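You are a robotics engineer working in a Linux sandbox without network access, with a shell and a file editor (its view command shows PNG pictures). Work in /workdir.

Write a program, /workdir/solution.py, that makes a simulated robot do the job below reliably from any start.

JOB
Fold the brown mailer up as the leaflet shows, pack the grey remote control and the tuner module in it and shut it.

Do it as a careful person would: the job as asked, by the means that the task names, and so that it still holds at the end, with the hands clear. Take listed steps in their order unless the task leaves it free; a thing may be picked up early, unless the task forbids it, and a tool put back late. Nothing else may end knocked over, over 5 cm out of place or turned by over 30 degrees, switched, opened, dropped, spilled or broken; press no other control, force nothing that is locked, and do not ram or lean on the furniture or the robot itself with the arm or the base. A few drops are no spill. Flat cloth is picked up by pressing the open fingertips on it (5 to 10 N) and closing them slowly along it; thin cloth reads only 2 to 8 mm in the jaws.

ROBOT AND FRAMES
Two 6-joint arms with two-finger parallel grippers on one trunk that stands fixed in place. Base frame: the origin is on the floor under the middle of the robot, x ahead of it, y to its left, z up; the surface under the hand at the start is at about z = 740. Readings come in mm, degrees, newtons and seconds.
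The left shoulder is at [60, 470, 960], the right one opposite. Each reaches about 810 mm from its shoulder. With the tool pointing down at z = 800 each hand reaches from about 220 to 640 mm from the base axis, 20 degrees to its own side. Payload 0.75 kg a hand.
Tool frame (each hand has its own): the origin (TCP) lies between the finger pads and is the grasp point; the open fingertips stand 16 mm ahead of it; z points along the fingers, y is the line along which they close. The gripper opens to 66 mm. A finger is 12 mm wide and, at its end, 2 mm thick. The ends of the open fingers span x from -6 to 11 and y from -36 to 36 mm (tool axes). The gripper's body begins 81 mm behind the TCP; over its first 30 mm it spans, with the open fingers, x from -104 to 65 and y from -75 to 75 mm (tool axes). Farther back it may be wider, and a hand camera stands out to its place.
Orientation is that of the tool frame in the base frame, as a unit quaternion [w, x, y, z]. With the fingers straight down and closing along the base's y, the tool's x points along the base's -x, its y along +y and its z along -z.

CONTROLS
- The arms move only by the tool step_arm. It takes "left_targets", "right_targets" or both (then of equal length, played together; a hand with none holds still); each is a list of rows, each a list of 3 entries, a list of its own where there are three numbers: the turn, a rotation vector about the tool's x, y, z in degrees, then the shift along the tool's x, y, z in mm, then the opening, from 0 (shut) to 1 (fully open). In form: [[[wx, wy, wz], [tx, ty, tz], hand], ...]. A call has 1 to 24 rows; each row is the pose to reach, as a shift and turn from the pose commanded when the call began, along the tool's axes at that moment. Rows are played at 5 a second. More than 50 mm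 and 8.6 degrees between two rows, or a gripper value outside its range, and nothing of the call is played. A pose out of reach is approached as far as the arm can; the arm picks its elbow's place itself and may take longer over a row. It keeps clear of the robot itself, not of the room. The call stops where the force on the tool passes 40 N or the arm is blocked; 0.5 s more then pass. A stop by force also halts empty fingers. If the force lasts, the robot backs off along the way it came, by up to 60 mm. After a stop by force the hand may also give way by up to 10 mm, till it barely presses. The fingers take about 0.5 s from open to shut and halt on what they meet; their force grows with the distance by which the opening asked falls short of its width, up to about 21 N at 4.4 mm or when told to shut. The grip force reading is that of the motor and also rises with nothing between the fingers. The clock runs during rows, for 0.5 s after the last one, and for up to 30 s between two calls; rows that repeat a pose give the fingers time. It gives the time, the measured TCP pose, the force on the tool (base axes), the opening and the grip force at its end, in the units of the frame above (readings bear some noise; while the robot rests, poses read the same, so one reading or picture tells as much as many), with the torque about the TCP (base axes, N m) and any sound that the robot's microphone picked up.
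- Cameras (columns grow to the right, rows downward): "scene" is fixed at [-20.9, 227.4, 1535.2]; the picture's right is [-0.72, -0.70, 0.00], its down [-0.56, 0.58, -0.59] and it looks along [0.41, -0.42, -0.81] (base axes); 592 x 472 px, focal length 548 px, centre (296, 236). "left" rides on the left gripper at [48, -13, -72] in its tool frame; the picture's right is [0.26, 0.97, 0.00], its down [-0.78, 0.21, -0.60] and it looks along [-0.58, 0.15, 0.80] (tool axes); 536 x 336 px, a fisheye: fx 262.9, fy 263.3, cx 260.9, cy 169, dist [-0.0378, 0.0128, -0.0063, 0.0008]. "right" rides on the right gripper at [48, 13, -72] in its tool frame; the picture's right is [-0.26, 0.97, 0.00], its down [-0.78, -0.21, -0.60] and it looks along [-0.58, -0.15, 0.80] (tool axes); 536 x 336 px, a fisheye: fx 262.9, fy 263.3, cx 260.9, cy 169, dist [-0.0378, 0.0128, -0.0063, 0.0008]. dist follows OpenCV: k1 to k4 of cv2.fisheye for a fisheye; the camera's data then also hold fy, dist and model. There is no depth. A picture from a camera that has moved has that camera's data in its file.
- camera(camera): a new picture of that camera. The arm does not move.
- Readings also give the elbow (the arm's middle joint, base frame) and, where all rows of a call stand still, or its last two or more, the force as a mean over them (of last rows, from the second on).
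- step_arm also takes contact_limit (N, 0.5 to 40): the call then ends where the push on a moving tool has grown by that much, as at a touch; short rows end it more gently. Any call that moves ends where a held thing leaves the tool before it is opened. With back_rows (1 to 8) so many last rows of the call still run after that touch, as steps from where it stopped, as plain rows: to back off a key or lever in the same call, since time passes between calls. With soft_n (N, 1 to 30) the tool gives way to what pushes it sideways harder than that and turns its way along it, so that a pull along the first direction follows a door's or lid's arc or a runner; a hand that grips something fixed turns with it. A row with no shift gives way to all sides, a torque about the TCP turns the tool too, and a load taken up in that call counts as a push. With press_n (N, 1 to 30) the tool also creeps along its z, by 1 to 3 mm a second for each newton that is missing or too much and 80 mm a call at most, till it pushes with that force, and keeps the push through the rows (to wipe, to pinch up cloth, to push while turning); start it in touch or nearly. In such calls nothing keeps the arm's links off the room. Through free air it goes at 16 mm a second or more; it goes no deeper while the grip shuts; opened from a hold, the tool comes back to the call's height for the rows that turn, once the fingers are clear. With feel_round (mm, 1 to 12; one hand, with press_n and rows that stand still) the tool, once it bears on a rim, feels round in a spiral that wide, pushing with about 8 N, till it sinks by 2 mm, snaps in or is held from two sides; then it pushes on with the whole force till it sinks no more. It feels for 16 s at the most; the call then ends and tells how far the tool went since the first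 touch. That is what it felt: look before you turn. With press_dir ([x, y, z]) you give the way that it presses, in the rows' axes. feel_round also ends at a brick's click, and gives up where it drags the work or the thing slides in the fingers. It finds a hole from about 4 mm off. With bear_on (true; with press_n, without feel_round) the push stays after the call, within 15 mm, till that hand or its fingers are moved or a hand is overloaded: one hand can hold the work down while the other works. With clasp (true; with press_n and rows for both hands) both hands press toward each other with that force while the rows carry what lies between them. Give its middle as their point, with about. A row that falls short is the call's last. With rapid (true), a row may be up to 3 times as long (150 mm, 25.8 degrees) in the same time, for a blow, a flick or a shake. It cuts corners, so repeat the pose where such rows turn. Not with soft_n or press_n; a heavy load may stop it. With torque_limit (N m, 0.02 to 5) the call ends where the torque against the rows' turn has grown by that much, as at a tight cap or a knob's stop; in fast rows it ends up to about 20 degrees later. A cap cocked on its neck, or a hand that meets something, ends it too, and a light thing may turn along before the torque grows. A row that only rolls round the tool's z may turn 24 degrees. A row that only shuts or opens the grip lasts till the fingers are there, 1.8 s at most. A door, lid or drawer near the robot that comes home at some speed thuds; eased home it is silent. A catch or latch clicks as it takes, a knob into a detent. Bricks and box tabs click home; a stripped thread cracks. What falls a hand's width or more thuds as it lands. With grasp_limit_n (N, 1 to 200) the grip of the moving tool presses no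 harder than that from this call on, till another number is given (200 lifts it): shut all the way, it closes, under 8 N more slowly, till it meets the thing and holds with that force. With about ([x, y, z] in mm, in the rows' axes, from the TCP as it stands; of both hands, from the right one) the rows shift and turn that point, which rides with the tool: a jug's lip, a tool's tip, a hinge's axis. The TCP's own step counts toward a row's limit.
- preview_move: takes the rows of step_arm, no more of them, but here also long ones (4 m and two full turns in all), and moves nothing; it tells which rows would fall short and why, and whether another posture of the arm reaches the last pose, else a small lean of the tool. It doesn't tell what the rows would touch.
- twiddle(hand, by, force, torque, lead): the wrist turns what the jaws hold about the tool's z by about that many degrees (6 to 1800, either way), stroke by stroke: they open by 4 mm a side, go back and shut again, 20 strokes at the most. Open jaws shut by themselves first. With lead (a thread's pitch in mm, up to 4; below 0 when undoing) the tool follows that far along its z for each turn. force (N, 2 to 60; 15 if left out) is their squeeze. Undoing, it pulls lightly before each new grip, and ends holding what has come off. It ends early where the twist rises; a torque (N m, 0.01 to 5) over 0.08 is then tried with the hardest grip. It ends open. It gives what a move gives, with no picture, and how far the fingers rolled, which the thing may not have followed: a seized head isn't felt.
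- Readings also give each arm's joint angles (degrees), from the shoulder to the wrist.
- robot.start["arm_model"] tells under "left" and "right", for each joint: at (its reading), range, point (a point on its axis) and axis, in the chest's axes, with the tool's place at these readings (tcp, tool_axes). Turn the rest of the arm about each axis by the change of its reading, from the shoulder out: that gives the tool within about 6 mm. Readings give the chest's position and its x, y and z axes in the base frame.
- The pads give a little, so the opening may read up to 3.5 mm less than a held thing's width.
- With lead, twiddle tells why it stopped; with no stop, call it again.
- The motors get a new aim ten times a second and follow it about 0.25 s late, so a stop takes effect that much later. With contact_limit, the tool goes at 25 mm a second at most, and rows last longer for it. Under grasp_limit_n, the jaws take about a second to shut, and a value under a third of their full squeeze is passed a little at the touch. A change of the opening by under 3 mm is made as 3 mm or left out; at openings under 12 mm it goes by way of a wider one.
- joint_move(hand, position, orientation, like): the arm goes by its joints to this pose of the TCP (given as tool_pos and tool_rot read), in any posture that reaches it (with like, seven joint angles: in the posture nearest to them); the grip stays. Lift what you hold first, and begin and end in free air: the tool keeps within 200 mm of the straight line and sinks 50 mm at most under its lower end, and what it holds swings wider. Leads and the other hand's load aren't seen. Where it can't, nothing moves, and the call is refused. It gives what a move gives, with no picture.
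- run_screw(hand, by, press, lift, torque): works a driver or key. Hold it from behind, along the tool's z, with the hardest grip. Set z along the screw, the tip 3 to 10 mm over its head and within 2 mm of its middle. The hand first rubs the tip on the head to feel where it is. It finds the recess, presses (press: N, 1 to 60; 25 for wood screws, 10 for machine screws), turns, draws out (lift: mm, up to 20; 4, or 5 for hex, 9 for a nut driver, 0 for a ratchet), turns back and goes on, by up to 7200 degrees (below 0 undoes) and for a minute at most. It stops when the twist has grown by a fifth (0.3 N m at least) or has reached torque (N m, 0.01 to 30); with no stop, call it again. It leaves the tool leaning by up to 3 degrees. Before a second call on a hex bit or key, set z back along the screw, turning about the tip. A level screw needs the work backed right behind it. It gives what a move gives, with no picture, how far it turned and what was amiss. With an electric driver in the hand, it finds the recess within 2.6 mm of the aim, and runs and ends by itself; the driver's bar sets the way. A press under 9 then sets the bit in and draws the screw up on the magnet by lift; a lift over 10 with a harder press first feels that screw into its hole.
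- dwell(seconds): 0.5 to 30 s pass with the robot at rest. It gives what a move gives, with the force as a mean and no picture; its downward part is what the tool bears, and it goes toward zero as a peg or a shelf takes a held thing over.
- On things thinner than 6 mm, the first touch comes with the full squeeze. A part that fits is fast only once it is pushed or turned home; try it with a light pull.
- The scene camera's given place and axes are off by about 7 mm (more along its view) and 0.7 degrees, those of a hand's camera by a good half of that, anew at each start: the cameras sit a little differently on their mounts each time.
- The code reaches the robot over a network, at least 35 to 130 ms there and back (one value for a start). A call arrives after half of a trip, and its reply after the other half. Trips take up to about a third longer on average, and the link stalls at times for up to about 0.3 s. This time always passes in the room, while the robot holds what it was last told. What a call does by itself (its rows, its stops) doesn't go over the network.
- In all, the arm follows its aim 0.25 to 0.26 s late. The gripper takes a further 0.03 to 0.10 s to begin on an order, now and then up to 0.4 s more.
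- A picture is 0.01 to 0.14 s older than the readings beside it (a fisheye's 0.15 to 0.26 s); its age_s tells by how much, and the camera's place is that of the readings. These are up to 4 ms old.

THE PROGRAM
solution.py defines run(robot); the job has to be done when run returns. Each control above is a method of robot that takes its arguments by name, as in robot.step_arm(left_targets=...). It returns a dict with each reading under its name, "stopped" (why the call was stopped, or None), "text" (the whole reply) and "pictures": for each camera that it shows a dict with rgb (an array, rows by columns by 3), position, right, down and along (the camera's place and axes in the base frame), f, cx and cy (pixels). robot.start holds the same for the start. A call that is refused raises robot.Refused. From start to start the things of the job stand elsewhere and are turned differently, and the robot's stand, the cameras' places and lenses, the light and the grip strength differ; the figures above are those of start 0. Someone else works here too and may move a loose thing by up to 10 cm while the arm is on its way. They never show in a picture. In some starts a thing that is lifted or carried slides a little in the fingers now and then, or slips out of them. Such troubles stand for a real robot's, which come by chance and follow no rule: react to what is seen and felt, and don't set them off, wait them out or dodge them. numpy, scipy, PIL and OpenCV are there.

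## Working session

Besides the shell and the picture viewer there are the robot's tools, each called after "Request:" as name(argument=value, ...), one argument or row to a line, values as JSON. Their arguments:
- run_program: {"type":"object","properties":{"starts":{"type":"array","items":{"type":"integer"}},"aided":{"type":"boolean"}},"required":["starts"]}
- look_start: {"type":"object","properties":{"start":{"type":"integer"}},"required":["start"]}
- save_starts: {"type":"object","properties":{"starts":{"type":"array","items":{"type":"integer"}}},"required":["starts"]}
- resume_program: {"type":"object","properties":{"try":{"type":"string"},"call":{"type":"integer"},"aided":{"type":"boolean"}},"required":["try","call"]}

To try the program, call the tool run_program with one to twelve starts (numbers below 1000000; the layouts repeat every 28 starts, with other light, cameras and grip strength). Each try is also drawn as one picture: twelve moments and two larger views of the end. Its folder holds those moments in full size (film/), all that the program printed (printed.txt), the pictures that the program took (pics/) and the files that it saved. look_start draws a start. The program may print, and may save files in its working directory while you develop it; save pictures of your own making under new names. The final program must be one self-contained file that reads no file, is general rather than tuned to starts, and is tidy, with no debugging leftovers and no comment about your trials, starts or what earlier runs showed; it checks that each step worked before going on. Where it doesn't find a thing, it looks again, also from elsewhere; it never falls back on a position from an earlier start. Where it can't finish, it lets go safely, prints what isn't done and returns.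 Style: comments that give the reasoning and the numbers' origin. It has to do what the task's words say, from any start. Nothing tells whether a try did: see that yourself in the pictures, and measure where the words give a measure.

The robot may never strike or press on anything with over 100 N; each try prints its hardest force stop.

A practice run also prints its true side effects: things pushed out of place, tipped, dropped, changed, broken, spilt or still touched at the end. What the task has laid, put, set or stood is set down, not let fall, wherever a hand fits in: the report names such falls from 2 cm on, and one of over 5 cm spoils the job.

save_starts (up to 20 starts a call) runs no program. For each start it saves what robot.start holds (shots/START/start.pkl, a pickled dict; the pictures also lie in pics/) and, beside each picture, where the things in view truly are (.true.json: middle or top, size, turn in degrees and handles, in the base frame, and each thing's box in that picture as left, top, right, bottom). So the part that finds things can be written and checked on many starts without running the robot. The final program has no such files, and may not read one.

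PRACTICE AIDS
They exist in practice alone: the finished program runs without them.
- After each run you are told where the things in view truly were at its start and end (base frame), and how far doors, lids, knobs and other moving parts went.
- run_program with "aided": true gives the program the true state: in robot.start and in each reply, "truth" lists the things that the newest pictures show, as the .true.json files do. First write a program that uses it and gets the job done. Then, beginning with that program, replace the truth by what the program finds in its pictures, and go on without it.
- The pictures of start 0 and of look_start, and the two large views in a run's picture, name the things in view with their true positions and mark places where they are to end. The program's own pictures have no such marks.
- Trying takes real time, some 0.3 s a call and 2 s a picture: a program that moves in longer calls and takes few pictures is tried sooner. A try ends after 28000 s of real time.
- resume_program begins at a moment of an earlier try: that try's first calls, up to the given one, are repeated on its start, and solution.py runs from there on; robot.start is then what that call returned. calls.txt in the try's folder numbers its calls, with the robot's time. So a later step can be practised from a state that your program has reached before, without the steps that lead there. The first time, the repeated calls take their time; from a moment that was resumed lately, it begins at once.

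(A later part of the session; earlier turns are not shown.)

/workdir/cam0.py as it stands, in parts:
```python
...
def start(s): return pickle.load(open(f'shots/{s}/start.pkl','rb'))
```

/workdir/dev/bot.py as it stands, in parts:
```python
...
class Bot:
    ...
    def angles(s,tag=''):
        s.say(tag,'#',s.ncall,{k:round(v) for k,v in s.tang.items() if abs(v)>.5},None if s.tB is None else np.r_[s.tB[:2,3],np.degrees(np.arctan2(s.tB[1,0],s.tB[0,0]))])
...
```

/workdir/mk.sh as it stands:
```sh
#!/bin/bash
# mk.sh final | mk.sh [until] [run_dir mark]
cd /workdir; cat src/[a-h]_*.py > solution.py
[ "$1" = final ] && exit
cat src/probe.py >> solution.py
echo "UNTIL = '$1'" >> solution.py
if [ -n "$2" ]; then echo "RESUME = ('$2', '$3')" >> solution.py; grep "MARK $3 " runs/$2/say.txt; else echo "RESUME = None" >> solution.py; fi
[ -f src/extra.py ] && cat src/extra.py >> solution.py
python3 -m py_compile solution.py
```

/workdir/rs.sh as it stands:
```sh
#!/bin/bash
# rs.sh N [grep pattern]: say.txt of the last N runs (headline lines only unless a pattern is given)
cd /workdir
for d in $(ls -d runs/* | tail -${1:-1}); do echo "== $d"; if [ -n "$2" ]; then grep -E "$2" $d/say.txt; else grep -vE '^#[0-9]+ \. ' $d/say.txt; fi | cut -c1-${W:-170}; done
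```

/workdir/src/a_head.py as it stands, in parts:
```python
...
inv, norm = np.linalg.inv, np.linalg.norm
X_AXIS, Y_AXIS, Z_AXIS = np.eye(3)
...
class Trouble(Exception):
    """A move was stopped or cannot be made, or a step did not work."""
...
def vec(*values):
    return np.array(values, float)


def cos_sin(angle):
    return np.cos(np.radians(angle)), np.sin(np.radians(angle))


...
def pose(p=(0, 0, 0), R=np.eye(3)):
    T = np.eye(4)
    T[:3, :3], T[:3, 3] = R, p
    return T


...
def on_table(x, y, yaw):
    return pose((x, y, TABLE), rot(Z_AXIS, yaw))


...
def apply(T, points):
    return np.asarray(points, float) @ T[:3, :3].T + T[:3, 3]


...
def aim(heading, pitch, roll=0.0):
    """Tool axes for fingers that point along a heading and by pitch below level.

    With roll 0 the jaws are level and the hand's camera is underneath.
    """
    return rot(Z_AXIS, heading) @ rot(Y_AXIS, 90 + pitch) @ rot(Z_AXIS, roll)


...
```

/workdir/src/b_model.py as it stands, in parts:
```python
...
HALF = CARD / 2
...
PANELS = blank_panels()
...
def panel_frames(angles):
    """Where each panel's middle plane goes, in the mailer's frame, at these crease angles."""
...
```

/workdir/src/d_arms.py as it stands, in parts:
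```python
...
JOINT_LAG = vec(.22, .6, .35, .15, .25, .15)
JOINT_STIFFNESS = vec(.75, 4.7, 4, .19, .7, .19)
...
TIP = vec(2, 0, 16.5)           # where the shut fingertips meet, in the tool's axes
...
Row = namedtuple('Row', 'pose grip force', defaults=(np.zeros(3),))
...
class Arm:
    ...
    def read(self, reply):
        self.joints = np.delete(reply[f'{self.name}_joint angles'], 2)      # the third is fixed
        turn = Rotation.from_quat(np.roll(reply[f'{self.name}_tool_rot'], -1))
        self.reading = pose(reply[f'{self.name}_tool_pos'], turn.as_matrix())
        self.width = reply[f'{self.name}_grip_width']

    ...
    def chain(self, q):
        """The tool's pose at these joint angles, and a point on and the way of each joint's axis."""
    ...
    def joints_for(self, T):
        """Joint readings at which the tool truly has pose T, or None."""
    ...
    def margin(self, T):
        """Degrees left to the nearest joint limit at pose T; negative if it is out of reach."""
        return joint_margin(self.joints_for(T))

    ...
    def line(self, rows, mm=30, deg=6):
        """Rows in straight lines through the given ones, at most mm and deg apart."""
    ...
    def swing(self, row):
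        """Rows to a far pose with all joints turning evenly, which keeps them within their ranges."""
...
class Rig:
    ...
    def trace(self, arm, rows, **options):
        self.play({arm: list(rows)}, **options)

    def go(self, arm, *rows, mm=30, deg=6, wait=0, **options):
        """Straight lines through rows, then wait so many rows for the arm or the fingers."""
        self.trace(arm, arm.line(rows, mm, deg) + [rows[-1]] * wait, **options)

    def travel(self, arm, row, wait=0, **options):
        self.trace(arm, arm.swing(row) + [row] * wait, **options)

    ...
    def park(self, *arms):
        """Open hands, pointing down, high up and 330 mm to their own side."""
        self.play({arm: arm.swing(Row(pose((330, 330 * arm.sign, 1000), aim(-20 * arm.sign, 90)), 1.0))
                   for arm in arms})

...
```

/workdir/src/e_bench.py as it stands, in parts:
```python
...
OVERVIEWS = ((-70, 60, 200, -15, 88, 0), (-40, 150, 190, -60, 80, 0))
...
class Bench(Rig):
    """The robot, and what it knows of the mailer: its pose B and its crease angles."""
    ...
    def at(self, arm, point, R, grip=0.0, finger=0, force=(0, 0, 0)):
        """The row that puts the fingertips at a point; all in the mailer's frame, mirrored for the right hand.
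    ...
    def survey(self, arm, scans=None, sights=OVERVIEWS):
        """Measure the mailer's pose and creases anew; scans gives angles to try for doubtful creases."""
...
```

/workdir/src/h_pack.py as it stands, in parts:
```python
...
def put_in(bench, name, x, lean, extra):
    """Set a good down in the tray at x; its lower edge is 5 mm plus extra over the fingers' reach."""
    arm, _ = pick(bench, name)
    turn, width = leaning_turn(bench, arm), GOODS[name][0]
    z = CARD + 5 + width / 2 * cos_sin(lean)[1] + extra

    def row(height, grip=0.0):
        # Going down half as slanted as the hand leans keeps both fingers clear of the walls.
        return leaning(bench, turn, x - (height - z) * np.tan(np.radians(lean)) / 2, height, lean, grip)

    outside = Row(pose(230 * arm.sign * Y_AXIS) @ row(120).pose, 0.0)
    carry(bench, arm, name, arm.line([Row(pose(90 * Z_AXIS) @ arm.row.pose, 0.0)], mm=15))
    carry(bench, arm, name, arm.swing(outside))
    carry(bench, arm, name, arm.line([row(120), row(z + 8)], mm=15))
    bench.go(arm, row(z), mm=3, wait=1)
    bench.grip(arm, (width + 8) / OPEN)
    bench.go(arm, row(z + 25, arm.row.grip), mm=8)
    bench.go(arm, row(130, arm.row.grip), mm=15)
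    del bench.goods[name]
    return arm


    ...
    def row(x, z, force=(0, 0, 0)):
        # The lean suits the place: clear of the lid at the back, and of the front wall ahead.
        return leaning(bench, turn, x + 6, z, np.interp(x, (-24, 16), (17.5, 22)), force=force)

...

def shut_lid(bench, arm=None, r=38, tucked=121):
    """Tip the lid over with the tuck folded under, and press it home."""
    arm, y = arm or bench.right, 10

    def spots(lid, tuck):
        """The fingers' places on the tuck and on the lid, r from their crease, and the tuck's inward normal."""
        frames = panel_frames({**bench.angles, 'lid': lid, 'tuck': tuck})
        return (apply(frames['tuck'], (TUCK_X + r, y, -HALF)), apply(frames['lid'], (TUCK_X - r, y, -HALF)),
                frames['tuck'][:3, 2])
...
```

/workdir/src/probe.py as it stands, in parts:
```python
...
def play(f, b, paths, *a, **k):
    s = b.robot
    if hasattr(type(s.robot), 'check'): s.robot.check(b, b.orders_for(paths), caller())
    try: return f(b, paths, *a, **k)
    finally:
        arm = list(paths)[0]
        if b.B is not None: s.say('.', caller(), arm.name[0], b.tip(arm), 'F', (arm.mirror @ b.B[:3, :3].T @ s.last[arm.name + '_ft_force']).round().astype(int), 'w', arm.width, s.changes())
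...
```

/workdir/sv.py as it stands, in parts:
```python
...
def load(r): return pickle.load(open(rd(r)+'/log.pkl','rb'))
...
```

```bash
cd /workdir && cat dry2.py; cat src/f_setup.py
```

```text
"""dry2.py first_step B.x B.y yaw [leaf]: kinematic run of solution.py with clearances."""
import sys,pickle,os,inspect
import numpy as np
from scipy.spatial import cKDTree
exec(open('/workdir/solution.py').read())
def _box(x,y,z,step=7.):
    ax=[np.linspace(a,b,max(2,int((b-a)/step)+1)) for a,b in(x,y,z)]; G=np.stack(np.meshgrid(*ax,indexing='ij'),-1); m=np.zeros(G.shape[:3],bool)
    m[[0,-1]]=True; m[:,[0,-1]]=True; m[:,:,[0,-1]]=True; return G[m]
def _finger(z0,z1):
    out=[]
    for z in np.arange(z0,z1,-4.):
        yi=np.interp(-z,[-16.5,50,74],[0,7,8]); yo=np.interp(-z,[-16.5,20,40,74],[2,20,25,26]); xa=np.interp(-z,[-16.5,42,56],[-3,-25,-19]); xb=np.interp(-z,[-16.5,42,56],[8,26,20])
        out.append(_box((xa,xb),(yi,yo),(z,z+.01),6.))
    return np.concatenate(out)
FT=_finger(16.5,-82)
BODY=np.concatenate([_box((-19,19),(-75,75),(-98,-81)),_box((-37,12),(-18,18),(-134,-87)),_box((-68,-37),(-12,12),(-134,-118)),
    apply(pose((-87,0,-117),rot((0,1,0),25)),_box((-23,23),(-22,22),(-13,13))),_box((-30,38),(-30,30),(-225,-134),12)])
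def shape(a,g):
    cam=np.concatenate([_box((44,65),(-13*a.sign-13,-13*a.sign+13),(-92,-70)),_box((20,46),(-13*a.sign-6,-13*a.sign+6),(-90,-84))])
    return np.concatenate([(FT+[0,33*g,0])*[1,s,1] for s in(1,-1)]),np.concatenate([BODY,cam])
def poly_dist(P,poly):
    poly=np.array(poly,float); a=poly; e=np.roll(poly,-1,0)-a; d=P[:,None,:2]-a; t=np.clip((d*e).sum(-1)/(e*e).sum(-1),0,1)
    r=norm(d-t[...,None]*e,axis=-1).min(1)
    cr=((a[:,1]>P[:,None,1])!=((a+e)[:,1]>P[:,None,1]))&(d[...,0]<e[:,0]*d[...,1]/np.where(e[:,1]==0,1e-9,e[:,1]))
    return np.hypot(np.where(cr.sum(1)%2,0,r),P[:,2])-1.4
LEAF=float(os.environ.get('LEAF',640)); WIDE=float(os.environ.get('WIDE',300))
class Refused(Exception): pass
class Fake:
    Refused=Refused
    def __init__(s,start):
        s.start=start; s.r=dict(start); s.arms={h:Arm(h,k,start) for h,k in(('left',1),('right',-1))}; s.T={h:a.reading for h,a in s.arms.items()}; s.rows=0; s.calls=0
    def step_arm(s,left_targets=None,right_targets=None,**k):
        s.calls+=1; s.rows+=len(left_targets or right_targets)
        for h,rows in(('left',left_targets),('right',right_targets)):
            if rows is None: continue
            assert len(rows)<=24; prev=np.eye(4)
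            for w,t,g in rows:
                D=pose(t,from_rotvec(w)); d,a=gap(prev,D); prev=D; assert d<=50 and a<=8.6 and 0<=g<=1,(d,a,g)
                q=s.arms[h].solve(s.T[h]@D); assert joint_margin(q)>0,('limit',q)
            s.T[h]=T=s.T[h]@D; s.r=dict(s.r); s.r[h+'_tool_pos']=T[:3,3].tolist(); s.r[h+'_tool_rot']=np.roll(Rotation.from_matrix(T[:3,:3]).as_quat(),1).tolist(); s.r[h+'_joint angles']=np.insert(q,2,0).tolist(); s.r[h+'_grip_width']=66*g if g else 40
        return s.r
    def check(s,b,orders,who):
        free=any(f.function in('travel','park','scan_table') for f in inspect.stack(0)[:6]); n=len(next(iter(orders.values()))); worst={}; F=panel_frames(b.angles)
        def low(k,v): worst[k]=min(worst.get(k,1e9),v)
        for i in sorted({*range(0,n,2),n-1}):
            rows={a:orders[a][i].row if a in orders else a.row for a in b.arms}; W={a:[apply(r.pose,p) for p in shape(a,r.grip)] for a,r in rows.items()}
            for a in orders:
                h=a.name[0]; P=np.concatenate(W[a]); Q=P[abs(P[:,1])<200]
                if len(Q): low(h+'leaf',((LEAF-Q[:,0])*.866+(Q[:,2]-740)*.5).min()-10)
                low(h+'deck',np.hypot(np.maximum(P[:,0]-185,0),np.maximum(P[:,2]-833,0)).min()-8); low(h+'table',W[a][1][:,2].min()-765)
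                Q=P[P[:,2]<860]
                if len(Q) and h=='l': low('wide',WIDE-Q[:,1].max())
                low(h+'joint',joint_margin(orders[a][i].joints)-8)
                if b.B is not None:
                  for name in PANELS:
                    Q=apply(inv(b.B@F[name]),P if free else W[a][1]); Q=Q[abs(Q[:,2])<15]
                    if len(Q): low(h+('~' if free else 'body ')+short(name),poly_dist(Q,PANELS[name][3]).min()-(10 if free else 4))
            low('hands',cKDTree(np.concatenate(W[b.left])).query(np.concatenate(W[b.right])[::2],distance_upper_bound=60)[0].min()-15)
        bad=' '.join(f'{k}:{v:.0f}' for k,v in worst.items() if v<0)
        if bad: print('  ',who,[f.function for f in inspect.stack(0) if f.function in [x.__name__ for x in STEPS]],bad)
    def prepare(s,b,names,first):
        b.B=on_table(*map(float,sys.argv[2:5])); b.goal=b.B; b.angles['back']=12.*(names.index(sys.argv[1])>4); b.room=LEAF
        k=names.index(sys.argv[1]); A=b.angles; b.left_edge=float(os.environ.get('EDGE',280))
        if k>names.index('prepare_right'): A.update({n:86. for n in A if 'ear' in n}); A.update({n:20. for n in A if 'inner' in n})
        if k>names.index('raise_lid'): A.update(front=88.,back=88.)
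        for side in('left','right'):
            if k>names.index('lock_'+side): A.update({n:90. for n in A if n.startswith(side) and 'wing' not in n})
        if k>names.index('crease_right'): A.update({'tuck':54.,'right wing':91.})
        if k>names.index('crease_left'): A.update({'left wing':91.})
        b.goods={'tuner module':on_table(500,230,50),'remote control':on_table(420,-370,80)}; b.park(*b.arms)
        return names.index(sys.argv[1])
Bench.look=lambda b,arm=None:None
Bench.measure=lambda *a:True
def _sight(b,arm,sights):
    for x,y,z,hd,p,r in sights:
        R=arm.mirror@aim(hd,p,r)@arm.mirror; T=max([pose(b.B[:3,3]+arm.mirror@(x,y+k,z)-R@TIP,R) for k in(0,40,80,120)],key=lambda T:min(arm.margin(T),10))
        b.travel(arm,Row(T,1.))
    b.park(arm); return True
Bench.sight_blank=_sight; Bench.find_blank=lambda b:None
class Good: share=1
locate_goods=lambda b,*a:scan_table(b)
find_block=lambda v,size,*a:(1,SPY[1].goods['tuner module' if size[0]==40 else 'remote control'])
fit_block=lambda v,T,size:(T,Good)
XS=[16,-21,25,25,25]
def find_inside(b,arm,name,r): b.survey(arm,None,INSIDE); return pose((XS.pop(0),0,0))
def clear_table(b): return on_table(min(WORK_X,LEAF-END_X-8),-10,0)
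_roll=roll_side
def roll_side(b,arm): _roll(b,arm); b.clicks=2
_init=Bench.__init__
def _i(b,r): _init(b,r); SPY.append(b)
Bench.__init__=_i
RESUME=None; UNTIL=os.environ.get('UNTIL','')
if __name__=='__main__':
    os.makedirs('/tmp/dry',exist_ok=True); os.chdir('/tmp/dry'); f=Fake(pickle.load(open('/workdir/shots/%s/start.pkl'%os.environ.get('S',10),'rb'))); run(f); print(f.calls,'calls',f.rows/5+f.calls*.6,'s')


# ------------------------------------------------------------------------------------ the goods

def scan_table(bench, shift=0):
    """Views from three places of either hand, so that together they see past the fingers."""
    views = []
    for x, y in ((380, 440), (270, 190), (330, 330)):
        bench.play({arm: arm.swing(Row(pose((x + shift, (y - shift) * arm.sign, 1000), aim(-10 * arm.sign, 90)), 1.0))
                    for arm in bench.arms})
        views += [bench.look(arm) for arm in bench.arms]
    return views


def map_table(bench, views):
    """Note how far the green mat is free: up to the leaflet's foot, and up to a neighbour's place on the left."""
    blank = Plan.cover(mailer_faces(bench.B, {})[::2], 12)
    bench.mat = Plan.filled((Plan.mean(views, lambda view: view.green, 0) > .5) | blank, 40)
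    bench.left_edge = Plan.Y[(bench.mat & (abs(Plan.X - 450) < 150)).mean(1) > .2].max()
    ahead = ~bench.mat & (Plan.X > 500)
    bench.room = np.median([Plan.X[0, row].min(initial=800) for row in ahead[abs(Plan.Y[:, 0]) < 90]])
    bench.area = bench.mat | (Plan.X > 260) & (Plan.X < bench.room - 15) & (Plan.Y < bench.left_edge + 45)


def locate_goods(bench, names, views=None):
    """Find goods on the table, roughly."""
    for shift in (0, 45, -30):
        views = views or scan_table(bench, shift)
        allowed = bench.area & ~Plan.cover(mailer_faces(bench.B, bench.angles)[:1])
        # The remote comes first: the tuner's shape would fit on it too, but not the other way round.
        for name in sorted(names):
            score, T = find_block(views, GOODS[name], allowed)
            if score < .6:
                break
            bench.goods[name] = T
            allowed &= ~Plan.cover(block_faces(T, GOODS[name]), 20)
        else:
            return
        views = None
    raise Trouble(f'the {name} was not found')


def over_block(T, turn, height, back=0.0, grip=1.0):
    """The row for fingers pointing down across a block at T, their tips at a height over its foot."""
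    R = aim(turn, 90)
    return Row(T @ pose(height * Z_AXIS + back * R[:, 0] - TIP[2] * R[:, 2], R), grip)


def best_turn(arm, *places):
    """Which way round the hand takes a block: the one that leaves the joints most room."""
    return max((90, -90), key=lambda turn: min(arm.margin(over_block(T, turn, height, back).pose) for T in places
                                               for height, back in ((6, 0), (100, 60))))


def pick(bench, name):
    """Take a good by its sides and lift it 2 cm; returns the arm and its turn."""
    size = GOODS[name]
    for _ in range(4):
        T = bench.goods[name]
        arm = bench.left if T[1, 3] > bench.B[1, 3] else bench.right
        turn = best_turn(arm, T)
        # From the first pose the fingers hide nothing of it; the second shows it is still there.
        bench.travel(arm, over_block(T, turn, 100, 60), wait=1)
        view = bench.look(arm)
        _, T = find_block([view], size, np.hypot(Plan.X - T[0, 3], Plan.Y - T[1, 3]) < 40)
        T, fit = fit_block(view, T if T[:3, 0] @ bench.goods[name][:3, 0] > 0 else T @ planar((0, 0, 180)), size)
        if fit.share > .5:
            bench.go(arm, over_block(T, turn, 45), wait=1)
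            T, fit = fit_block(bench.look(arm), T, size)
        if fit.share > .5:
            bench.go(arm, over_block(T, turn, 22), over_block(T, turn, 6), mm=8, wait=1)
            bench.grip(arm, 0.0, grasp_limit_n=200)
            if abs(arm.width - size[0]) < 5:
                bench.goods[name] = T
                return arm, turn
            bench.grip(arm, 1.0)
        bench.rise(arm, 90)
        locate_goods(bench, bench.goods)
    raise Trouble(f'the {name} could not be picked up')


def carry(bench, arm, name, rows):
    """Play rows with a good in the hand, and make sure that it is still there."""
    bench.trace(arm, rows, carrying=True)
    if arm.width < GOODS[name][0] - 8:
        raise Slipped(f'the {name} slipped')


def move_good(bench, name, spot):
    """Carry a good to a free spot, 3 cm over the table so that it has not far to fall."""
    arm, turn = pick(bench, name)
    T = bench.goods[name]
    goal = max((on_table(*spot, yaw_of(T) + d) for d in range(-90, 91, 15)),
               key=lambda G: min(arm.margin(over_block(G, turn, 6).pose), 20) - abs(G[0, 1]) * 5)
    path = [over_block(P, turn, height, grip=0.0) for P, height in ((T, 36), (goal, 36), (goal, 12))]
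    try:
        carry(bench, arm, name, arm.line(path, mm=15))
        bench.go(arm, over_block(goal, turn, 5, grip=0.0), mm=3, wait=1)
        bench.goods[name] = goal
    except Slipped:
        pass
    bench.grip(arm, 1.0)
    bench.rise(arm, 90)


# --------------------------------------------------------------------------------- making room

# Nearer, the hands meet the robot's deck; farther or to a side, they do not reach across the mailer.
WORK_X, WORK_Y = 376, -10


def slide_path(B, goal, room):
    """Poses of the blank on its way, 5 mm or less apart; the lid's end stays short of room."""
    rim = np.concatenate(mailer_faces(np.eye(4), {}))
    start, end = (vec(*T[:2, 3], yaw_of(T)) for T in (B, goal))
    path = []
    for x, y, yaw in np.linspace(start, end, int(norm((end - start) * (1, 1, 2)) / 5) + 2):
        path.append(on_table(min(x, room - 4 - (rim @ rot(Z_AXIS, yaw)[0]).max()), y, yaw))
    return path


def needed_room(path):
    """Cells of the plan that the blank passes over or that the fingers need beside it."""
    sides = apply(path[-1], [(x, y, 0) for x, y in ((-130, 180), (-70, 275), (45, 275), (125, 180),
                                                    (125, -180), (45, -275), (-70, -275), (-130, -180))])
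    return Plan.cover([face for B in path[::2] + path[-1:] for face in mailer_faces(B, {})[::2]], 15) | Plan.cover([sides])


def free_spot(bench, name, needed):
    """The nearest place for a good on its own side: clear of the work, of the mat's edges, and easy to reach."""
    T, length = bench.goods[name], GOODS[name][1]
    others = Plan.cover([block_faces(P, GOODS[other])[0] for other, P in bench.goods.items() if other != name], 30)
    free = bench.area & (Plan.Y < bench.left_edge) & ~needed & ~others
    space = cv2.distanceTransform(free.astype(np.uint8), cv2.DIST_L2, 5) * Plan.CELL
    reach = np.hypot(Plan.X - 60, Plan.Y - 470 * np.sign(T[1, 3] - bench.B[1, 3]))
    merit = (np.minimum(space, length / 2 + 22) - .05 * np.hypot(Plan.X - T[0, 3], Plan.Y - T[1, 3])
             - np.maximum(reach - 570, 0) - np.maximum(310 - Plan.X, 0))
    spot = np.unravel_index(merit.argmax(), merit.shape)
    return Plan.X[spot], Plan.Y[spot]


def clear_table(bench):
    """Choose the place for the work, and move the goods out of its way."""
    views = scan_table(bench)
    map_table(bench, views)
    goal = on_table(min(WORK_X, bench.room - END_X - 8), WORK_Y, 0)
    for _ in range(5):
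        locate_goods(bench, GOODS, views)
        needed = needed_room(slide_path(bench.B, goal, bench.room))
        in_way = [name for name, T in bench.goods.items() if (Plan.cover(block_faces(T, GOODS[name])) & needed).any()]
        if not in_way:
            return goal
        for name in in_way:
            move_good(bench, name, free_spot(bench, name, needed))
        views = None
    raise Trouble('no room could be made for the mailer')


def slide_blank(bench, goal, room=np.inf):
    """Draw the blank to a goal with a fingertip on either side wall."""
    for _ in range(5):
        distance, angle = gap(bench.B, goal)
        if distance < 7 and angle < 2.5:
            return
        path = [bench.B] + slide_path(bench.B, goal, room)[1:]

        def touch(arm, B, height, force=np.zeros(3)):
            R = aim(-90 * arm.sign, 62)
            return Row(pose(apply(B, (20, 128 * arm.sign, CARD + sole(R, 0) + height)) - R @ TIP, R), 0.0, force)

        def pull(arm, last, B):
            # The card rubs on the mat with 0.4 of the fingers' 5 N.
            way = (touch(arm, B, 0).pose - touch(arm, last, 0).pose)[:3, 3]
            return touch(arm, B, 0, 2 * way / (norm(way) + .5) - 5 * Z_AXIS)

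        bench.play({arm: arm.swing(touch(arm, path[0], 80)) for arm in bench.arms})
        bench.play({arm: arm.line([touch(arm, path[0], 8)], mm=15) for arm in bench.arms})
        bench.play({arm: [touch(arm, path[0], 0, -f * Z_AXIS) for f in (0, 2, 4, 5)]
                    + [pull(arm, a, b) for a, b in zip(path, path[1:])] for arm in bench.arms})
        bench.play({arm: [touch(arm, path[-1], 0, -f * Z_AXIS) for f in (5, 5, 2, 0)]
                    + arm.line([touch(arm, path[-1], 90)]) for arm in bench.arms})
        bench.B = path[-1]
        bench.park(bench.left)
        bench.survey(bench.right)
    raise Trouble('the mailer could not be drawn into place')


def set_up(bench):
    bench.find_blank()
    bench.calibrate(FIRST_SIGHTS)


def make_room(bench):
    slide_blank(bench, clear_table(bench), bench.room)
    bench.park(*bench.arms)
    bench.calibrate(CLOSE_SIGHTS)
```

```bash
cd /workdir && python3 - <<'E'
import re
s=open('src/h_pack.py').read()
a=s.index('def shut_lid'); b=s.index('STEPS = ')
s=s[:a]+'''def outside(bench, arm, name, r, lid, tuck, R, force=0.0, off=0.0):
    """The row for shut fingertips on the outside of the lid or the tuck, r from its crease."""
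    T = panel_frames({**bench.angles, 'lid': lid, 'tuck': tuck})[name]
    inward = T[:3, 2]
    corner = max((R @ (x, y, 0) for x in (-5.5, 0, 5.5) for y in (-2, 0, 2)), key=lambda c: c @ inward - .01 * c @ c)
    point = apply(T, (PANELS[name][1][0] + r, 35, -HALF - off))
    return bench.at(arm, point - corner, R, force=force * inward)


def tuck_in(bench):
    """The left hand tips the lid while the right folds the tuck under and guides it behind the front wall.

    The tuck's edge clears that wall only if it is bent by 104 degrees when the lid passes 60. Bent
    by much more than 115, it would keep too little spring to hold the lid shut by friction.
    """
    left, right = bench.arms

    def on_lid(lid, force=0.0, off=0.0):
        R = aim(np.interp(lid, (0, 45), (-132, -105)), np.interp(lid, (0, 45), (42, 58)), 90)
        return outside(bench, left, 'lid', np.interp(lid, (0, 45), (75, 55)), lid, 0, R, force, off)

    def on_tuck(lid, tuck, r, force=0.0, off=0.0):
        return outside(bench, right, 'tuck', r, lid, tuck, aim(-35, np.interp(lid + tuck, (100, 160), (72, 52))), force, off)

    lid, tuck = min(bench.angles['lid'], 45), bench.angles['tuck']
    bench.park(right)
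    bench.travel(left, Row(pose((0, 120, 60)) @ on_lid(lid, 0, 35).pose, 0.0))
    bench.go(left, on_lid(lid, 0, 35), on_lid(lid, 0, 8), mm=15, wait=1)
    bench.trace(left, [on_lid(angle, 1) for angle in (*np.arange(lid, 45, 2.5), 45)])
    bench.angles['lid'] = 45.0
    bench.travel(right, Row(pose((0, -100, 30)) @ on_tuck(45, tuck, 46, 0, 40).pose, 0.0))
    bench.go(right, on_tuck(45, tuck, 46, 0, 30), on_tuck(45, tuck, 46, 0, 6), mm=15, wait=1)
    # Lid, tuck, the right fingers' distance from the tuck's crease, and the left and right forces. That
    # distance shrinks throughout, so friction draws the lid against the left hand, which pins the box.
    steps = vec((45, tuck, 46, 1, 0), (45, 85, 43, 2, 1.3), (45, 112, 40, 3, 2.3), (58, 112, 36, 3, 2.6),
                (70, 110, 22, 3.5, 2.6))
    for a, b in zip(steps, steps[1:]):
        part = np.linspace(a, b, 9)[1:]
        bench.play({left: [on_lid(p[0], p[3]) for p in part], right: [on_tuck(*p[:3], p[4]) for p in part]})
    bench.play({left: [on_lid(angle, 3) for angle in (71, 72, 73, 74)],
                right: right.line([on_tuck(70, 110, 18, 0, 35)], mm=10)})
    bench.trace(left, [on_lid(angle, 3) for angle in range(76, 91, 2)])
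    bench.trace(left, [on_lid(90, force) for force in (5, 8, 10, 10, 5, 0)])
    bench.play({arm: arm.line([Row(pose(80 * Z_AXIS) @ arm.row.pose, 0.0)]) for arm in bench.arms})
    bench.angles.update(lid=90.0, tuck=90.0)


def shut_lid(bench):
    tuck_in(bench)
    bench.park(bench.left)
    bench.survey(bench.right, {'lid': range(0, 91, 5)}, OVERVIEWS[::-1])
    if bench.angles['lid'] < 84:
        raise Trouble('the lid did not stay shut')
    bench.park(bench.right)


'''+s[b:]
s=s.replace("outside = Row(pose(230","aside = Row(pose(230").replace("arm.swing(outside)","arm.swing(aside)")
open('src/h_pack.py','w').write(s)
E
./mk.sh shut_lid 078_start25 crease_left; for y in 0 -40; do python3 dry2.py shut_lid 360 $y 0; done
```

```text
#439 MARK crease_left t 902.9 real 425 
   tuck_in:18 ['shut_lid'] ljoint:-6
['shut_lid:1589', 'tuck_in:1569', 'trace:693', 'play:1660', 'orders_for:642', 'next_order:598'] Trouble('the left hand cannot reach [398.  43. 871.]')
5 calls 13.0 s
:1589', 'tuck_in:1568', 'go:697', 'trace:693', 'play:1660', 'orders_for:642', 'next_order:598'] Trouble('the left hand cannot reach [469.  43. 906.]')
4 calls 10.0 s
```

```bash
cd /workdir && cat > /tmp/s1.py <<'E'
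import sys,pickle
exec(''.join(open(f).read() for f in sorted(__import__('glob').glob('/workdir/src/[a-h]_*.py'))))
class F: start=pickle.load(open('/workdir/shots/10/start.pkl','rb'))
b=Bench(F); b.angles.update(back=90.,front=90.)
def m(arm,name,r,lid,tuck,R,off=0):
    out=[]
    for y in((0,-40) if arm is b.left else (0,)):
        b.B=on_table(362,y,0); out.append(arm.margin(outside(b,arm,name,r,lid,tuck,R,0,off).pose))
    return min(out)
arm=b.right
for lid,r,offs in((0,75,(0,25)),(20,66,(0,25)),(45,55,(0,25)),(90,55,(0,))):
    res=[]
    for h in range(-140,-59,10):
        for p in range(20,80,8):
            R=aim(h,p); o=vec(cos_sin(lid)[0],0,cos_sin(lid)[1]); el=np.degrees(np.arcsin(-R[:,2]@o))
            if el<22: continue
            res.append((round(min(m(arm,'lid',r,lid,0,aim(h,p,90),o_) for o_ in offs)),h,p,round(el)))
    print(lid,sorted(res)[::-1][:8])
arm=b.left
for lid,tuck,r,offs in((45,54,46,(0,30)),(45,112,40,(0,)),(70,110,22,(0,35))):
    res=[]
    for h in range(-70,1,10):
        for p in range(28,90,8):
            R=aim(h,p); o=vec(cos_sin(lid+tuck)[0],0,cos_sin(lid+tuck)[1]); el=np.degrees(np.arcsin(-R[:,2]@o))
            if el<28: continue
            res.append((round(min(m(arm,'tuck',r,lid,tuck,aim(h,p),o_) for o_ in offs)),h,p,round(el)))
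    print(lid,tuck,sorted(res)[::-1][:8], [x for x in res if x[1]==-30])
E
python3 /tmp/s1.py
```

```text
0 [(15, -120, 28, 26), (14, -120, 20, 28), (10, -120, 36, 24), (9, -130, 36, 31), (7, -130, 28, 35), (6, -130, 44, 28), (3, -130, 52, 23), (3, -130, 20, 37)]
20 [(24, -110, 20, 25), (21, -110, 28, 26), (20, -100, 68, 22), (19, -120, 28, 35), (18, -120, 20, 34), (17, -110, 76, 24), (13, -110, 36, 27), (13, -120, 36, 36)]
45 [(38, -80, 68, 38), (35, -60, 76, 37), (35, -70, 76, 39), (35, -70, 68, 34), (34, -80, 76, 41), (33, -60, 68, 32), (33, -90, 76, 43), (31, -90, 68, 41)]
90 [(35, -80, 28, 28), (34, -60, 76, 76), (34, -70, 76, 76), (34, -80, 76, 76), (33, -90, 76, 76), (33, -90, 28, 28), (32, -90, 36, 36), (32, -100, 36, 36)]
45 54 [(40, -10, 52, 61), (40, -20, 68, 76), (40, -20, 28, 36), (40, -30, 68, 75), (40, -60, 76, 78), (40, -70, 76, 76), (39, -10, 60, 69), (39, -10, 44, 53)] [(36, -30, 28, 36), (30, -30, 36, 44), (26, -30, 44, 52), (27, -30, 52, 60), (32, -30, 60, 67), (40, -30, 68, 75), (38, -30, 76, 82), (34, -30, 84, 85)]
45 112 [(37, -60, 76, 29), (36, -10, 52, 60), (36, -20, 68, 43), (36, -20, 36, 68), (36, -40, 76, 33), (36, -50, 76, 31), (35, -10, 60, 52), (35, -10, 44, 67)] [(29, -30, 28, 63), (28, -30, 36, 61), (22, -30, 44, 58), (22, -30, 52, 53), (27, -30, 60, 47), (35, -30, 68, 41), (35, -30, 76, 35), (30, -30, 84, 28)]
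70 110 [(34, -20, 36, 49), (33, -10, 60, 29), (33, -10, 52, 37), (32, -10, 44, 45), (31, 0, 60, 30), (31, -20, 60, 28), (31, -20, 44, 43), (30, 0, 52, 38)] [(23, -30, 28, 50), (30, -30, 36, 44), (23, -30, 44, 39), (20, -30, 52, 32)]
```

```bash
cd /workdir && python3 - <<'E'
s=open('src/h_pack.py').read()
a=s.index('def tuck_in'); b=s.index('def shut_lid')
t=s[a:b]
t=t.replace('left, right = bench.arms','@@').replace('left','#L#').replace('right','left').replace('#L#','right').replace('@@','left, right = bench.arms')
t=t.replace("aim(np.interp(lid, (0, 45), (-132, -105)), np.interp(lid, (0, 45), (42, 58)), 90)","aim(np.interp(lid, (0, 45), (-122, -90)), np.interp(lid, (0, 45), (30, 62)), 90)")
t=t.replace("aim(-35, np.interp(lid + tuck, (100, 160), (72, 52)))","aim(-20, np.interp(lid + tuck, (100, 160), (72, 55)))")
t=t.replace("on_lid(lid, 0, 35)","on_lid(lid, 0, 25)")
s=s[:a]+t+s[b:]
open('src/h_pack.py','w').write(s)
E
./mk.sh shut_lid 078_start25 crease_left; for y in 0 -40; do python3 dry2.py shut_lid 360 $y 0; done
```

```text
#439 MARK crease_left t 902.9 real 425 
#2 FAIL ['shut_lid:1589', 'tuck_in:1567', 'travel:700', 'swing:618'] Trouble('the right hand cannot reach [459.  74. 943.]')
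2 calls 3.2 s
#2 FAIL ['shut_lid:1589', 'tuck_in:1567', 'travel:700', 'swing:618'] Trouble('the right hand cannot reach [459.  34. 943.]')
2 calls 3.2 s
```

```bash
cd /workdir && sed -i 's/pose((0, 120, 60)) @ on_lid/pose((0, -120, 60)) @ on_lid/; s/pose((0, -100, 30)) @ on_tuck/pose((0, 100, 30)) @ on_tuck/' src/h_pack.py && ./mk.sh shut_lid 078_start25 crease_left; for y in 0 -40; do python3 dry2.py shut_lid 360 $y 0; done
```

```text
#439 MARK crease_left t 902.9 real 425 
'shut_lid:1589', 'tuck_in:1569', 'trace:693', 'play:1660', 'orders_for:642', 'next_order:598'] Trouble('the right hand cannot reach [401. -43. 875.]')
5 calls 13.4 s
'shut_lid:1589', 'tuck_in:1569', 'trace:693', 'play:1660', 'orders_for:642', 'next_order:598'] Trouble('the right hand cannot reach [396. -83. 872.]')
5 calls 13.4 s
```

```bash
cd /workdir && cat > /tmp/s2.py <<'E'
exec(open('/tmp/s1.py').read().split('def m(')[0])
b.B=on_table(362,0,0)
for roll in (90,-90,0):
  for lid in (0,15,30,45,70,90):
    R=aim(np.interp(lid,(0,45),(-122,-90)),np.interp(lid,(0,45),(30,62)),roll)
    print(roll,lid,b.right.joints_for(outside(b,b.right,'lid',np.interp(lid,(0,45),(75,55)),lid,0,R).pose).round())
for roll in (0,180):
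  for lid,tuck,r in ((45,54,46),(45,85,43),(45,112,40),(70,110,22)):
    print(roll,lid,tuck,b.left.joints_for(outside(b,b.left,'tuck',r,lid,tuck,aim(-20,np.interp(lid+tuck,(100,160),(72,55)),roll)).pose).round())
E
python3 /tmp/s2.py
```

```text
90 0 [ 31.  50.  65.  62.  79. 158.]
90 15 [ 35.  39.  81.  57.  62. 164.]
90 30 [  40.   33.   88.   47.   48. -179.]
90 45 [  46.   31.   89.   29.   43. -152.]
90 70 [  47.   32.   92.   31.   39. -154.]
90 90 [  48.   33.   95.   33.   35. -156.]
-90 0 [ 31.  50.  63.  62.  79. -21.]
-90 15 [ 35.  39.  80.  57.  62. -16.]
-90 30 [40. 33. 87. 46. 49.  1.]
-90 45 [46. 32. 88. 29. 43. 27.]
-90 70 [47. 32. 91. 31. 39. 26.]
-90 90 [48. 33. 94. 33. 36. 24.]
0 0 [  31.   49.   66.   62.   79. -113.]
0 15 [  35.   38.   81.   57.   61. -106.]
0 30 [ 41.  32.  88.  46.  48. -88.]
0 45 [ 47.  32.  88.  28.  43. -61.]
0 70 [ 48.  32.  91.  30.  39. -63.]
0 90 [ 48.  33.  93.  32.  36. -65.]
0 45 54 [ 67.  25.  90. -16.  54.  55.]
0 45 85 [ 69.  25.  98. -30.  43.  69.]
0 45 112 [ 70.  26. 102. -45.  37.  82.]
0 70 110 [ 71.  28. 104. -51.  35.  91.]
180 45 54 [  67.   25.   90.  -16.   54. -124.]
180 45 85 [  70.   24.   99.  -30.   43. -111.]
180 45 112 [ 70.  26. 103. -45.  37. -97.]
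180 70 110 [ 72.  28. 105. -52.  35. -88.]
```

```bash
cd /workdir && sed -i 's/np.interp(lid, (0, 45), (30, 62)), 90)/np.interp(lid, (0, 45), (30, 62)), -90)/' src/h_pack.py && ./mk.sh shut_lid 078_start25 crease_left; for y in 0 -40; do python3 dry2.py shut_lid 360 $y 0; done
```

```text
#439 MARK crease_left t 902.9 real 425 
   tuck_in:19 ['shut_lid'] rbody tuck:-5
   tuck_in:32 ['shut_lid'] rbody tuck:-2
   tuck_in:33 ['shut_lid'] rbody tuck:-2
ok
18 calls 41.4 s
   tuck_in:19 ['shut_lid'] rbody tuck:-5
   tuck_in:32 ['shut_lid'] rbody tuck:-2
   tuck_in:33 ['shut_lid'] rbody tuck:-2
ok
18 calls 42.199999999999996 s
```

Request:
resume_program(
  try="078_start25",
  call=439,
  aided=true,
)

```text
start 25: the program ran to its end; ended at 940 s after 17 calls; force stops 0; side effects: none; picture: runs/083_start25/film.png
truly, at the start (base frame, mm): brown mailer middle [335.0, -102.0, 741.0], turned -50.0 degrees; grey remote control middle [503.0, -306.0, 749.0], turned 152.0 degrees; brown mailer inside top [338.0, -99.0, 743.0], turned -50.0 degrees; tuner module middle [361.0, 227.0, 748.0], turned 34.0 degrees; brown mailer left back ear middle [328.0, 41.0, 741.0], turned to 0.0 degrees (shut 90.0, open 0.0); brown mailer left lid wing middle [402.0, 89.0, 741.0], turned to 0.0 degrees (shut 90.0, open 0.0); brown mailer back wall middle [402.0, -46.0, 741.0], turned to -0.0 degrees (shut 90.0, open 0.0); brown mailer left outer wall middle [256.0, -6.0, 741.0], turned to -0.0 degrees (shut 90.0, open 0.0); brown mailer lid middle [468.0, 8.0, 741.0], turned to -0.0 degrees (shut 90.0, open 0.0); brown mailer left wall top middle [234.0, 20.0, 741.0], turned to 0.0 degrees (shut 90.0, open 0.0); brown mailer right front ear middle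 [342.0, -245.0, 741.0], turned to -0.0 degrees (shut 90.0, open 0.0); brown mailer left inner wall middle [213.0, 46.0, 741.0], turned to 0.0 degrees (shut 90.0, open 0.0); brown mailer right inner wall middle [456.0, -249.0, 741.0], turned to 0.0 degrees (shut 90.0, open 0.0); brown mailer right wall top middle [435.0, -223.0, 741.0], turned to 0.0 degrees (shut 90.0, open 0.0); brown mailer right outer wall middle [414.0, -197.0, 741.0], turned to -0.0 degrees (shut 90.0, open 0.0); brown mailer tuck flap middle [531.0, 60.0, 741.0], turned to -0.0 degrees (shut 90.0, open 0.0)
truly, at the end (base frame, mm): brown mailer middle [303.0, 23.0, 741.0], turned -114.0 degrees; grey remote control middle [334.0, 12.0, 752.0], turned -23.0 degrees; brown mailer inside top [306.0, 21.0, 743.0], turned -114.0 degrees; tuner module middle [274.0, 39.0, 751.0], turned -25.0 degrees; brown mailer right lid wing middle [298.0, -64.0, 857.0], turned to 91.9 degrees (shut 90.0, open 0.0); brown mailer tuck flap middle [329.0, 11.0, 928.0], turned to 51.6 degrees (shut 90.0, open 0.0); brown mailer lid middle [351.0, 1.0, 857.0], turned to 1.5 degrees (shut 90.0, open 0.0); brown mailer right wall top middle [266.0, -60.0, 802.0], turned to 92.3 degrees (shut 90.0, open 0.0); brown mailer right back ear middle [294.0, -72.0, 770.0], turned to 89.5 degrees (shut 90.0, open 0.0); brown mailer right outer wall middle [265.0, -63.0, 772.0], turned to 89.6 degrees (shut 90.0, open 0.0); brown mailer right inner wall middle [267.0, -56.0, 772.0], turned to 87.0 degrees (shut 90.0, open 0.0); lens brush middle [325.0, 377.0, 789.0], turned -90.0 degrees; brown mailer right front ear middle [237.0, -47.0, 771.0], turned to 89.5 degrees (shut 90.0, open 0.0); brown mailer back wall middle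 [354.0, 0.0, 772.0], turned to 90.9 degrees (shut 90.0, open 0.0); air blower middle [400.0, 377.0, 796.0], turned -90.0 degrees; brown mailer left lid wing middle [364.0, 84.0, 857.0], turned to 93.2 degrees (shut 90.0, open 0.0)
truly, parts that move: brown mailer left back ear turns from 90 (shut) to 0 (open) degrees: 0 at the start, 0 to 162.7 on the way, 89.5 at the end; brown mailer left lid wing turns from 90 (shut) to 0 (open) degrees: 0 at the start, 0 to 172 on the way, 93.2 at the end; brown mailer back wall turns from 90 (shut) to 0 (open) degrees: -0 at the start, -0 to 91.1 on the way, 90.9 at the end; brown mailer left outer wall turns from 90 (shut) to 0 (open) degrees: -0 at the start, -0.1 to 90.4 on the way, 89.6 at the end; brown mailer lid turns from 90 (shut) to 0 (open) degrees: -0 at the start, -2.5 to 9 on the way, 1.5 at the end; brown mailer left wall top turns from 90 (shut) to 0 (open) degrees: 0 at the start, 0 to 98.8 on the way, 93.7 at the end; brown mailer right front ear turns from 90 (shut) to 0 (open) degrees: -0 at the start, -0 to 165.3 on the way, 89.5 at the end; brown mailer left inner wall turns from 90 (shut) to 0 (open) degrees: 0 at the start, 0 to 109.4 on the way, 85.6 at the end
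#456 FAIL ['shut_lid:1593'] Trouble('the lid did not stay shut')
```

```bash
cd /workdir && ./rs.sh 1 .
```

```text
== runs/083_start25
#440 . tuck_in:16 l [-33.2 329.9 244. ] F [ 2 -1 -2] w 65.5 back=90 tuck=52 lbear=90 lout=90 ltop=94 linn=86 lwin=94 rfear=90 rout=90 rtop=92 rinn=87 front=90 rbear=90 lf
#441 . tuck_in:17 r [ 82.2 156.5 192.5] F [-10   3   0] w 0.0 
#442 . tuck_in:18 r [ 64.6  35.  125.6] F [14 -7 -4] w 0.0 
#443 . tuck_in:19 r [18.5 34.9 95.2] F [-3  3 -1] w 0.0 lid=4 tuck=57 B[327  23 -14]
#444 . tuck_in:21 l [-70.4 134.5 205.7] F [-4  6 -2] w 0.0 tuck=55
#445 . tuck_in:22 l [-69.8  31.5 146.8] F [ 1 -2  4] w 0.0 
#446 . tuck_in:29 r [17.8 32.2 96.9] F [ 5 -4  0] w 0.0  B[326  25 -14]
#447 . tuck_in:29 r [12.9 31.1 96.3] F [ 4 -3  0] w 0.0 tuck=53 B[324  26 -15]
#448 . tuck_in:29 r [ 4.4 34.4 85.4] F [2 0 3] w 0.0  B[317  28 -19]
#449 . tuck_in:29 r [ 1.4 36.7 73.1] F [0 1 6] w 0.0  B[315  28 -20]
#450 . tuck_in:30 r [ 1.6 34.9 72.2] F [0 0 9] w 0.0 
#451 . tuck_in:32 r [ 0.1 31.  70.2] F [ 0  3 22] w 0.0 lid=7 rwin=97
#452 . tuck_in:33 r [ 0.1 30.4 70.7] F [-2  3 17] w 0.0  B[316  30 -19]
#453 . tuck_in:34 l [-92.4  34.5 148.2] F [ 0  0 -5] w 0.0 lid=2 rwin=92 B[308  29 -19]
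#454 . shut_lid:2 l [-32.1 330.6 242.5] F [ 6 -5  1] w 65.7 
#455 . shut_lid:3 r [-39.  151.8 186.1] F [ 6 -7  0] w 65.7  B[303  23 -24]
#456 SURVEY shut_lid:3 r False n13 s0.06 e1.15 B [362.  -1.   0.] off [63.2  2.2 24.4] lid=90/2 tuck=90/52
#456 SURVEY shut_lid:3 r True n185 s0.86 e0.14 B [297.  22. -24.] off [-5.1 -3.7  0.1] lid=1/2 tuck=90/52
#456 FAIL ['shut_lid:1593'] Trouble('the lid did not stay shut')
```

```bash
cd /workdir && cat > /tmp/s3.py <<'E'
exec(open('/tmp/s1.py').read().split('def m(')[0])
st=pickle.load(open('/workdir/runs/078_start25/states.pkl','rb'))['crease_left']
b.B=st['B']; b.angles=st['angles']; print({k:round(v) for k,v in b.angles.items()})
for lid,off in((0,8),(45,0),(58,0),(70,0)):
    R=aim(np.interp(lid,(0,45),(-122,-90)),np.interp(lid,(0,45),(30,62)),-90)
    r=outside(b,b.right,'lid',np.interp(lid,(0,45),(75,55)),lid,0,R,0,off)
    print(lid,(b.right.mirror@apply(inv(b.B)@r.pose,TIP)).round(1))
    q=b.right.joints_for(r.pose); T,p,a=b.right.chain(q); J=np.cross(a,apply(T,TIP)-p).T
    print((J@np.diag(np.radians(1/JOINT_STIFFNESS))@J.T/1000).round(1).tolist(), (J*np.radians(JOINT_LAG)).round(1).tolist())
E
python3 /tmp/s3.py; head -30 dq.py | cut -c1-200
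```

```text
{'front': 88, 'back': 93, 'lid': 0, 'tuck': 42, 'left front ear': 90, 'left back ear': 90, 'left outer': 90, 'left top': 89, 'left inner': 90, 'left wing': 90, 'right front ear': 90, 'right back ear': 90, 'right outer': 89, 'right top': 92, 'right inner': 90, 'right wing': 94}
0 [ 64.3  32.9 136.2]
[[5.5, -3.1, 0.2], [-3.1, 4.8, 2.1], [0.2, 2.1, 4.2]] [[-1.7, -0.8, -1.2, 0.0, -0.8, -0.0], [1.4, -0.5, -0.7, 0.3, -0.3, 0.0], [0.0, -5.6, -1.6, 0.4, 0.3, 0.0]]
45 [ 19.1  33.2 101.4]
[[6.0, -3.3, 0.3], [-3.3, 4.1, 1.3], [0.3, 1.3, 2.0]] [[-1.7, -0.9, -1.5, -0.2, -0.8, -0.0], [1.2, -0.9, -1.5, 0.3, -0.4, 0.0], [0.0, -5.6, -2.0, 0.2, -0.2, 0.0]]
58 [11.5 33.2 91.5]
[[6.0, -3.1, 0.4], [-3.1, 3.9, 1.3], [0.4, 1.3, 1.9]] [[-1.7, -0.9, -1.5, -0.2, -0.8, -0.0], [1.2, -1.0, -1.6, 0.3, -0.4, 0.0], [0.0, -5.6, -2.0, 0.2, -0.2, 0.0]]
70 [ 6.7 33.2 81. ]
[[6.0, -3.0, 0.4], [-3.0, 3.8, 1.2], [0.4, 1.2, 1.8]] [[-1.7, -1.0, -1.5, -0.2, -0.9, -0.0], [1.2, -1.1, -1.6, 0.3, -0.4, 0.0], [0.0, -5.5, -2.0, 0.2, -0.2, 0.0]]
from dv import *
np.set_printoptions(suppress=True,linewidth=200,precision=1)
h=sys.argv[1]; a,b_=int(sys.argv[2]),int(sys.argv[3])
for e in load(int(sys.argv[4]) if len(sys.argv)>4 else None):
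    if e['kind']!='move' or not a<=e['ncall']<=b_: continue
    r=e['r']; q=joints(r,h); T=e['want'][h]; x=e['x'][h]; R=T
    for _ in range(4): qq=ik(h,R); R=R@inv(true_tool(h,x,qq,R))@T
    print(e['ncall'],'t',r['t'],'q',q.round(),'dq',ik(h,R)-q)
```

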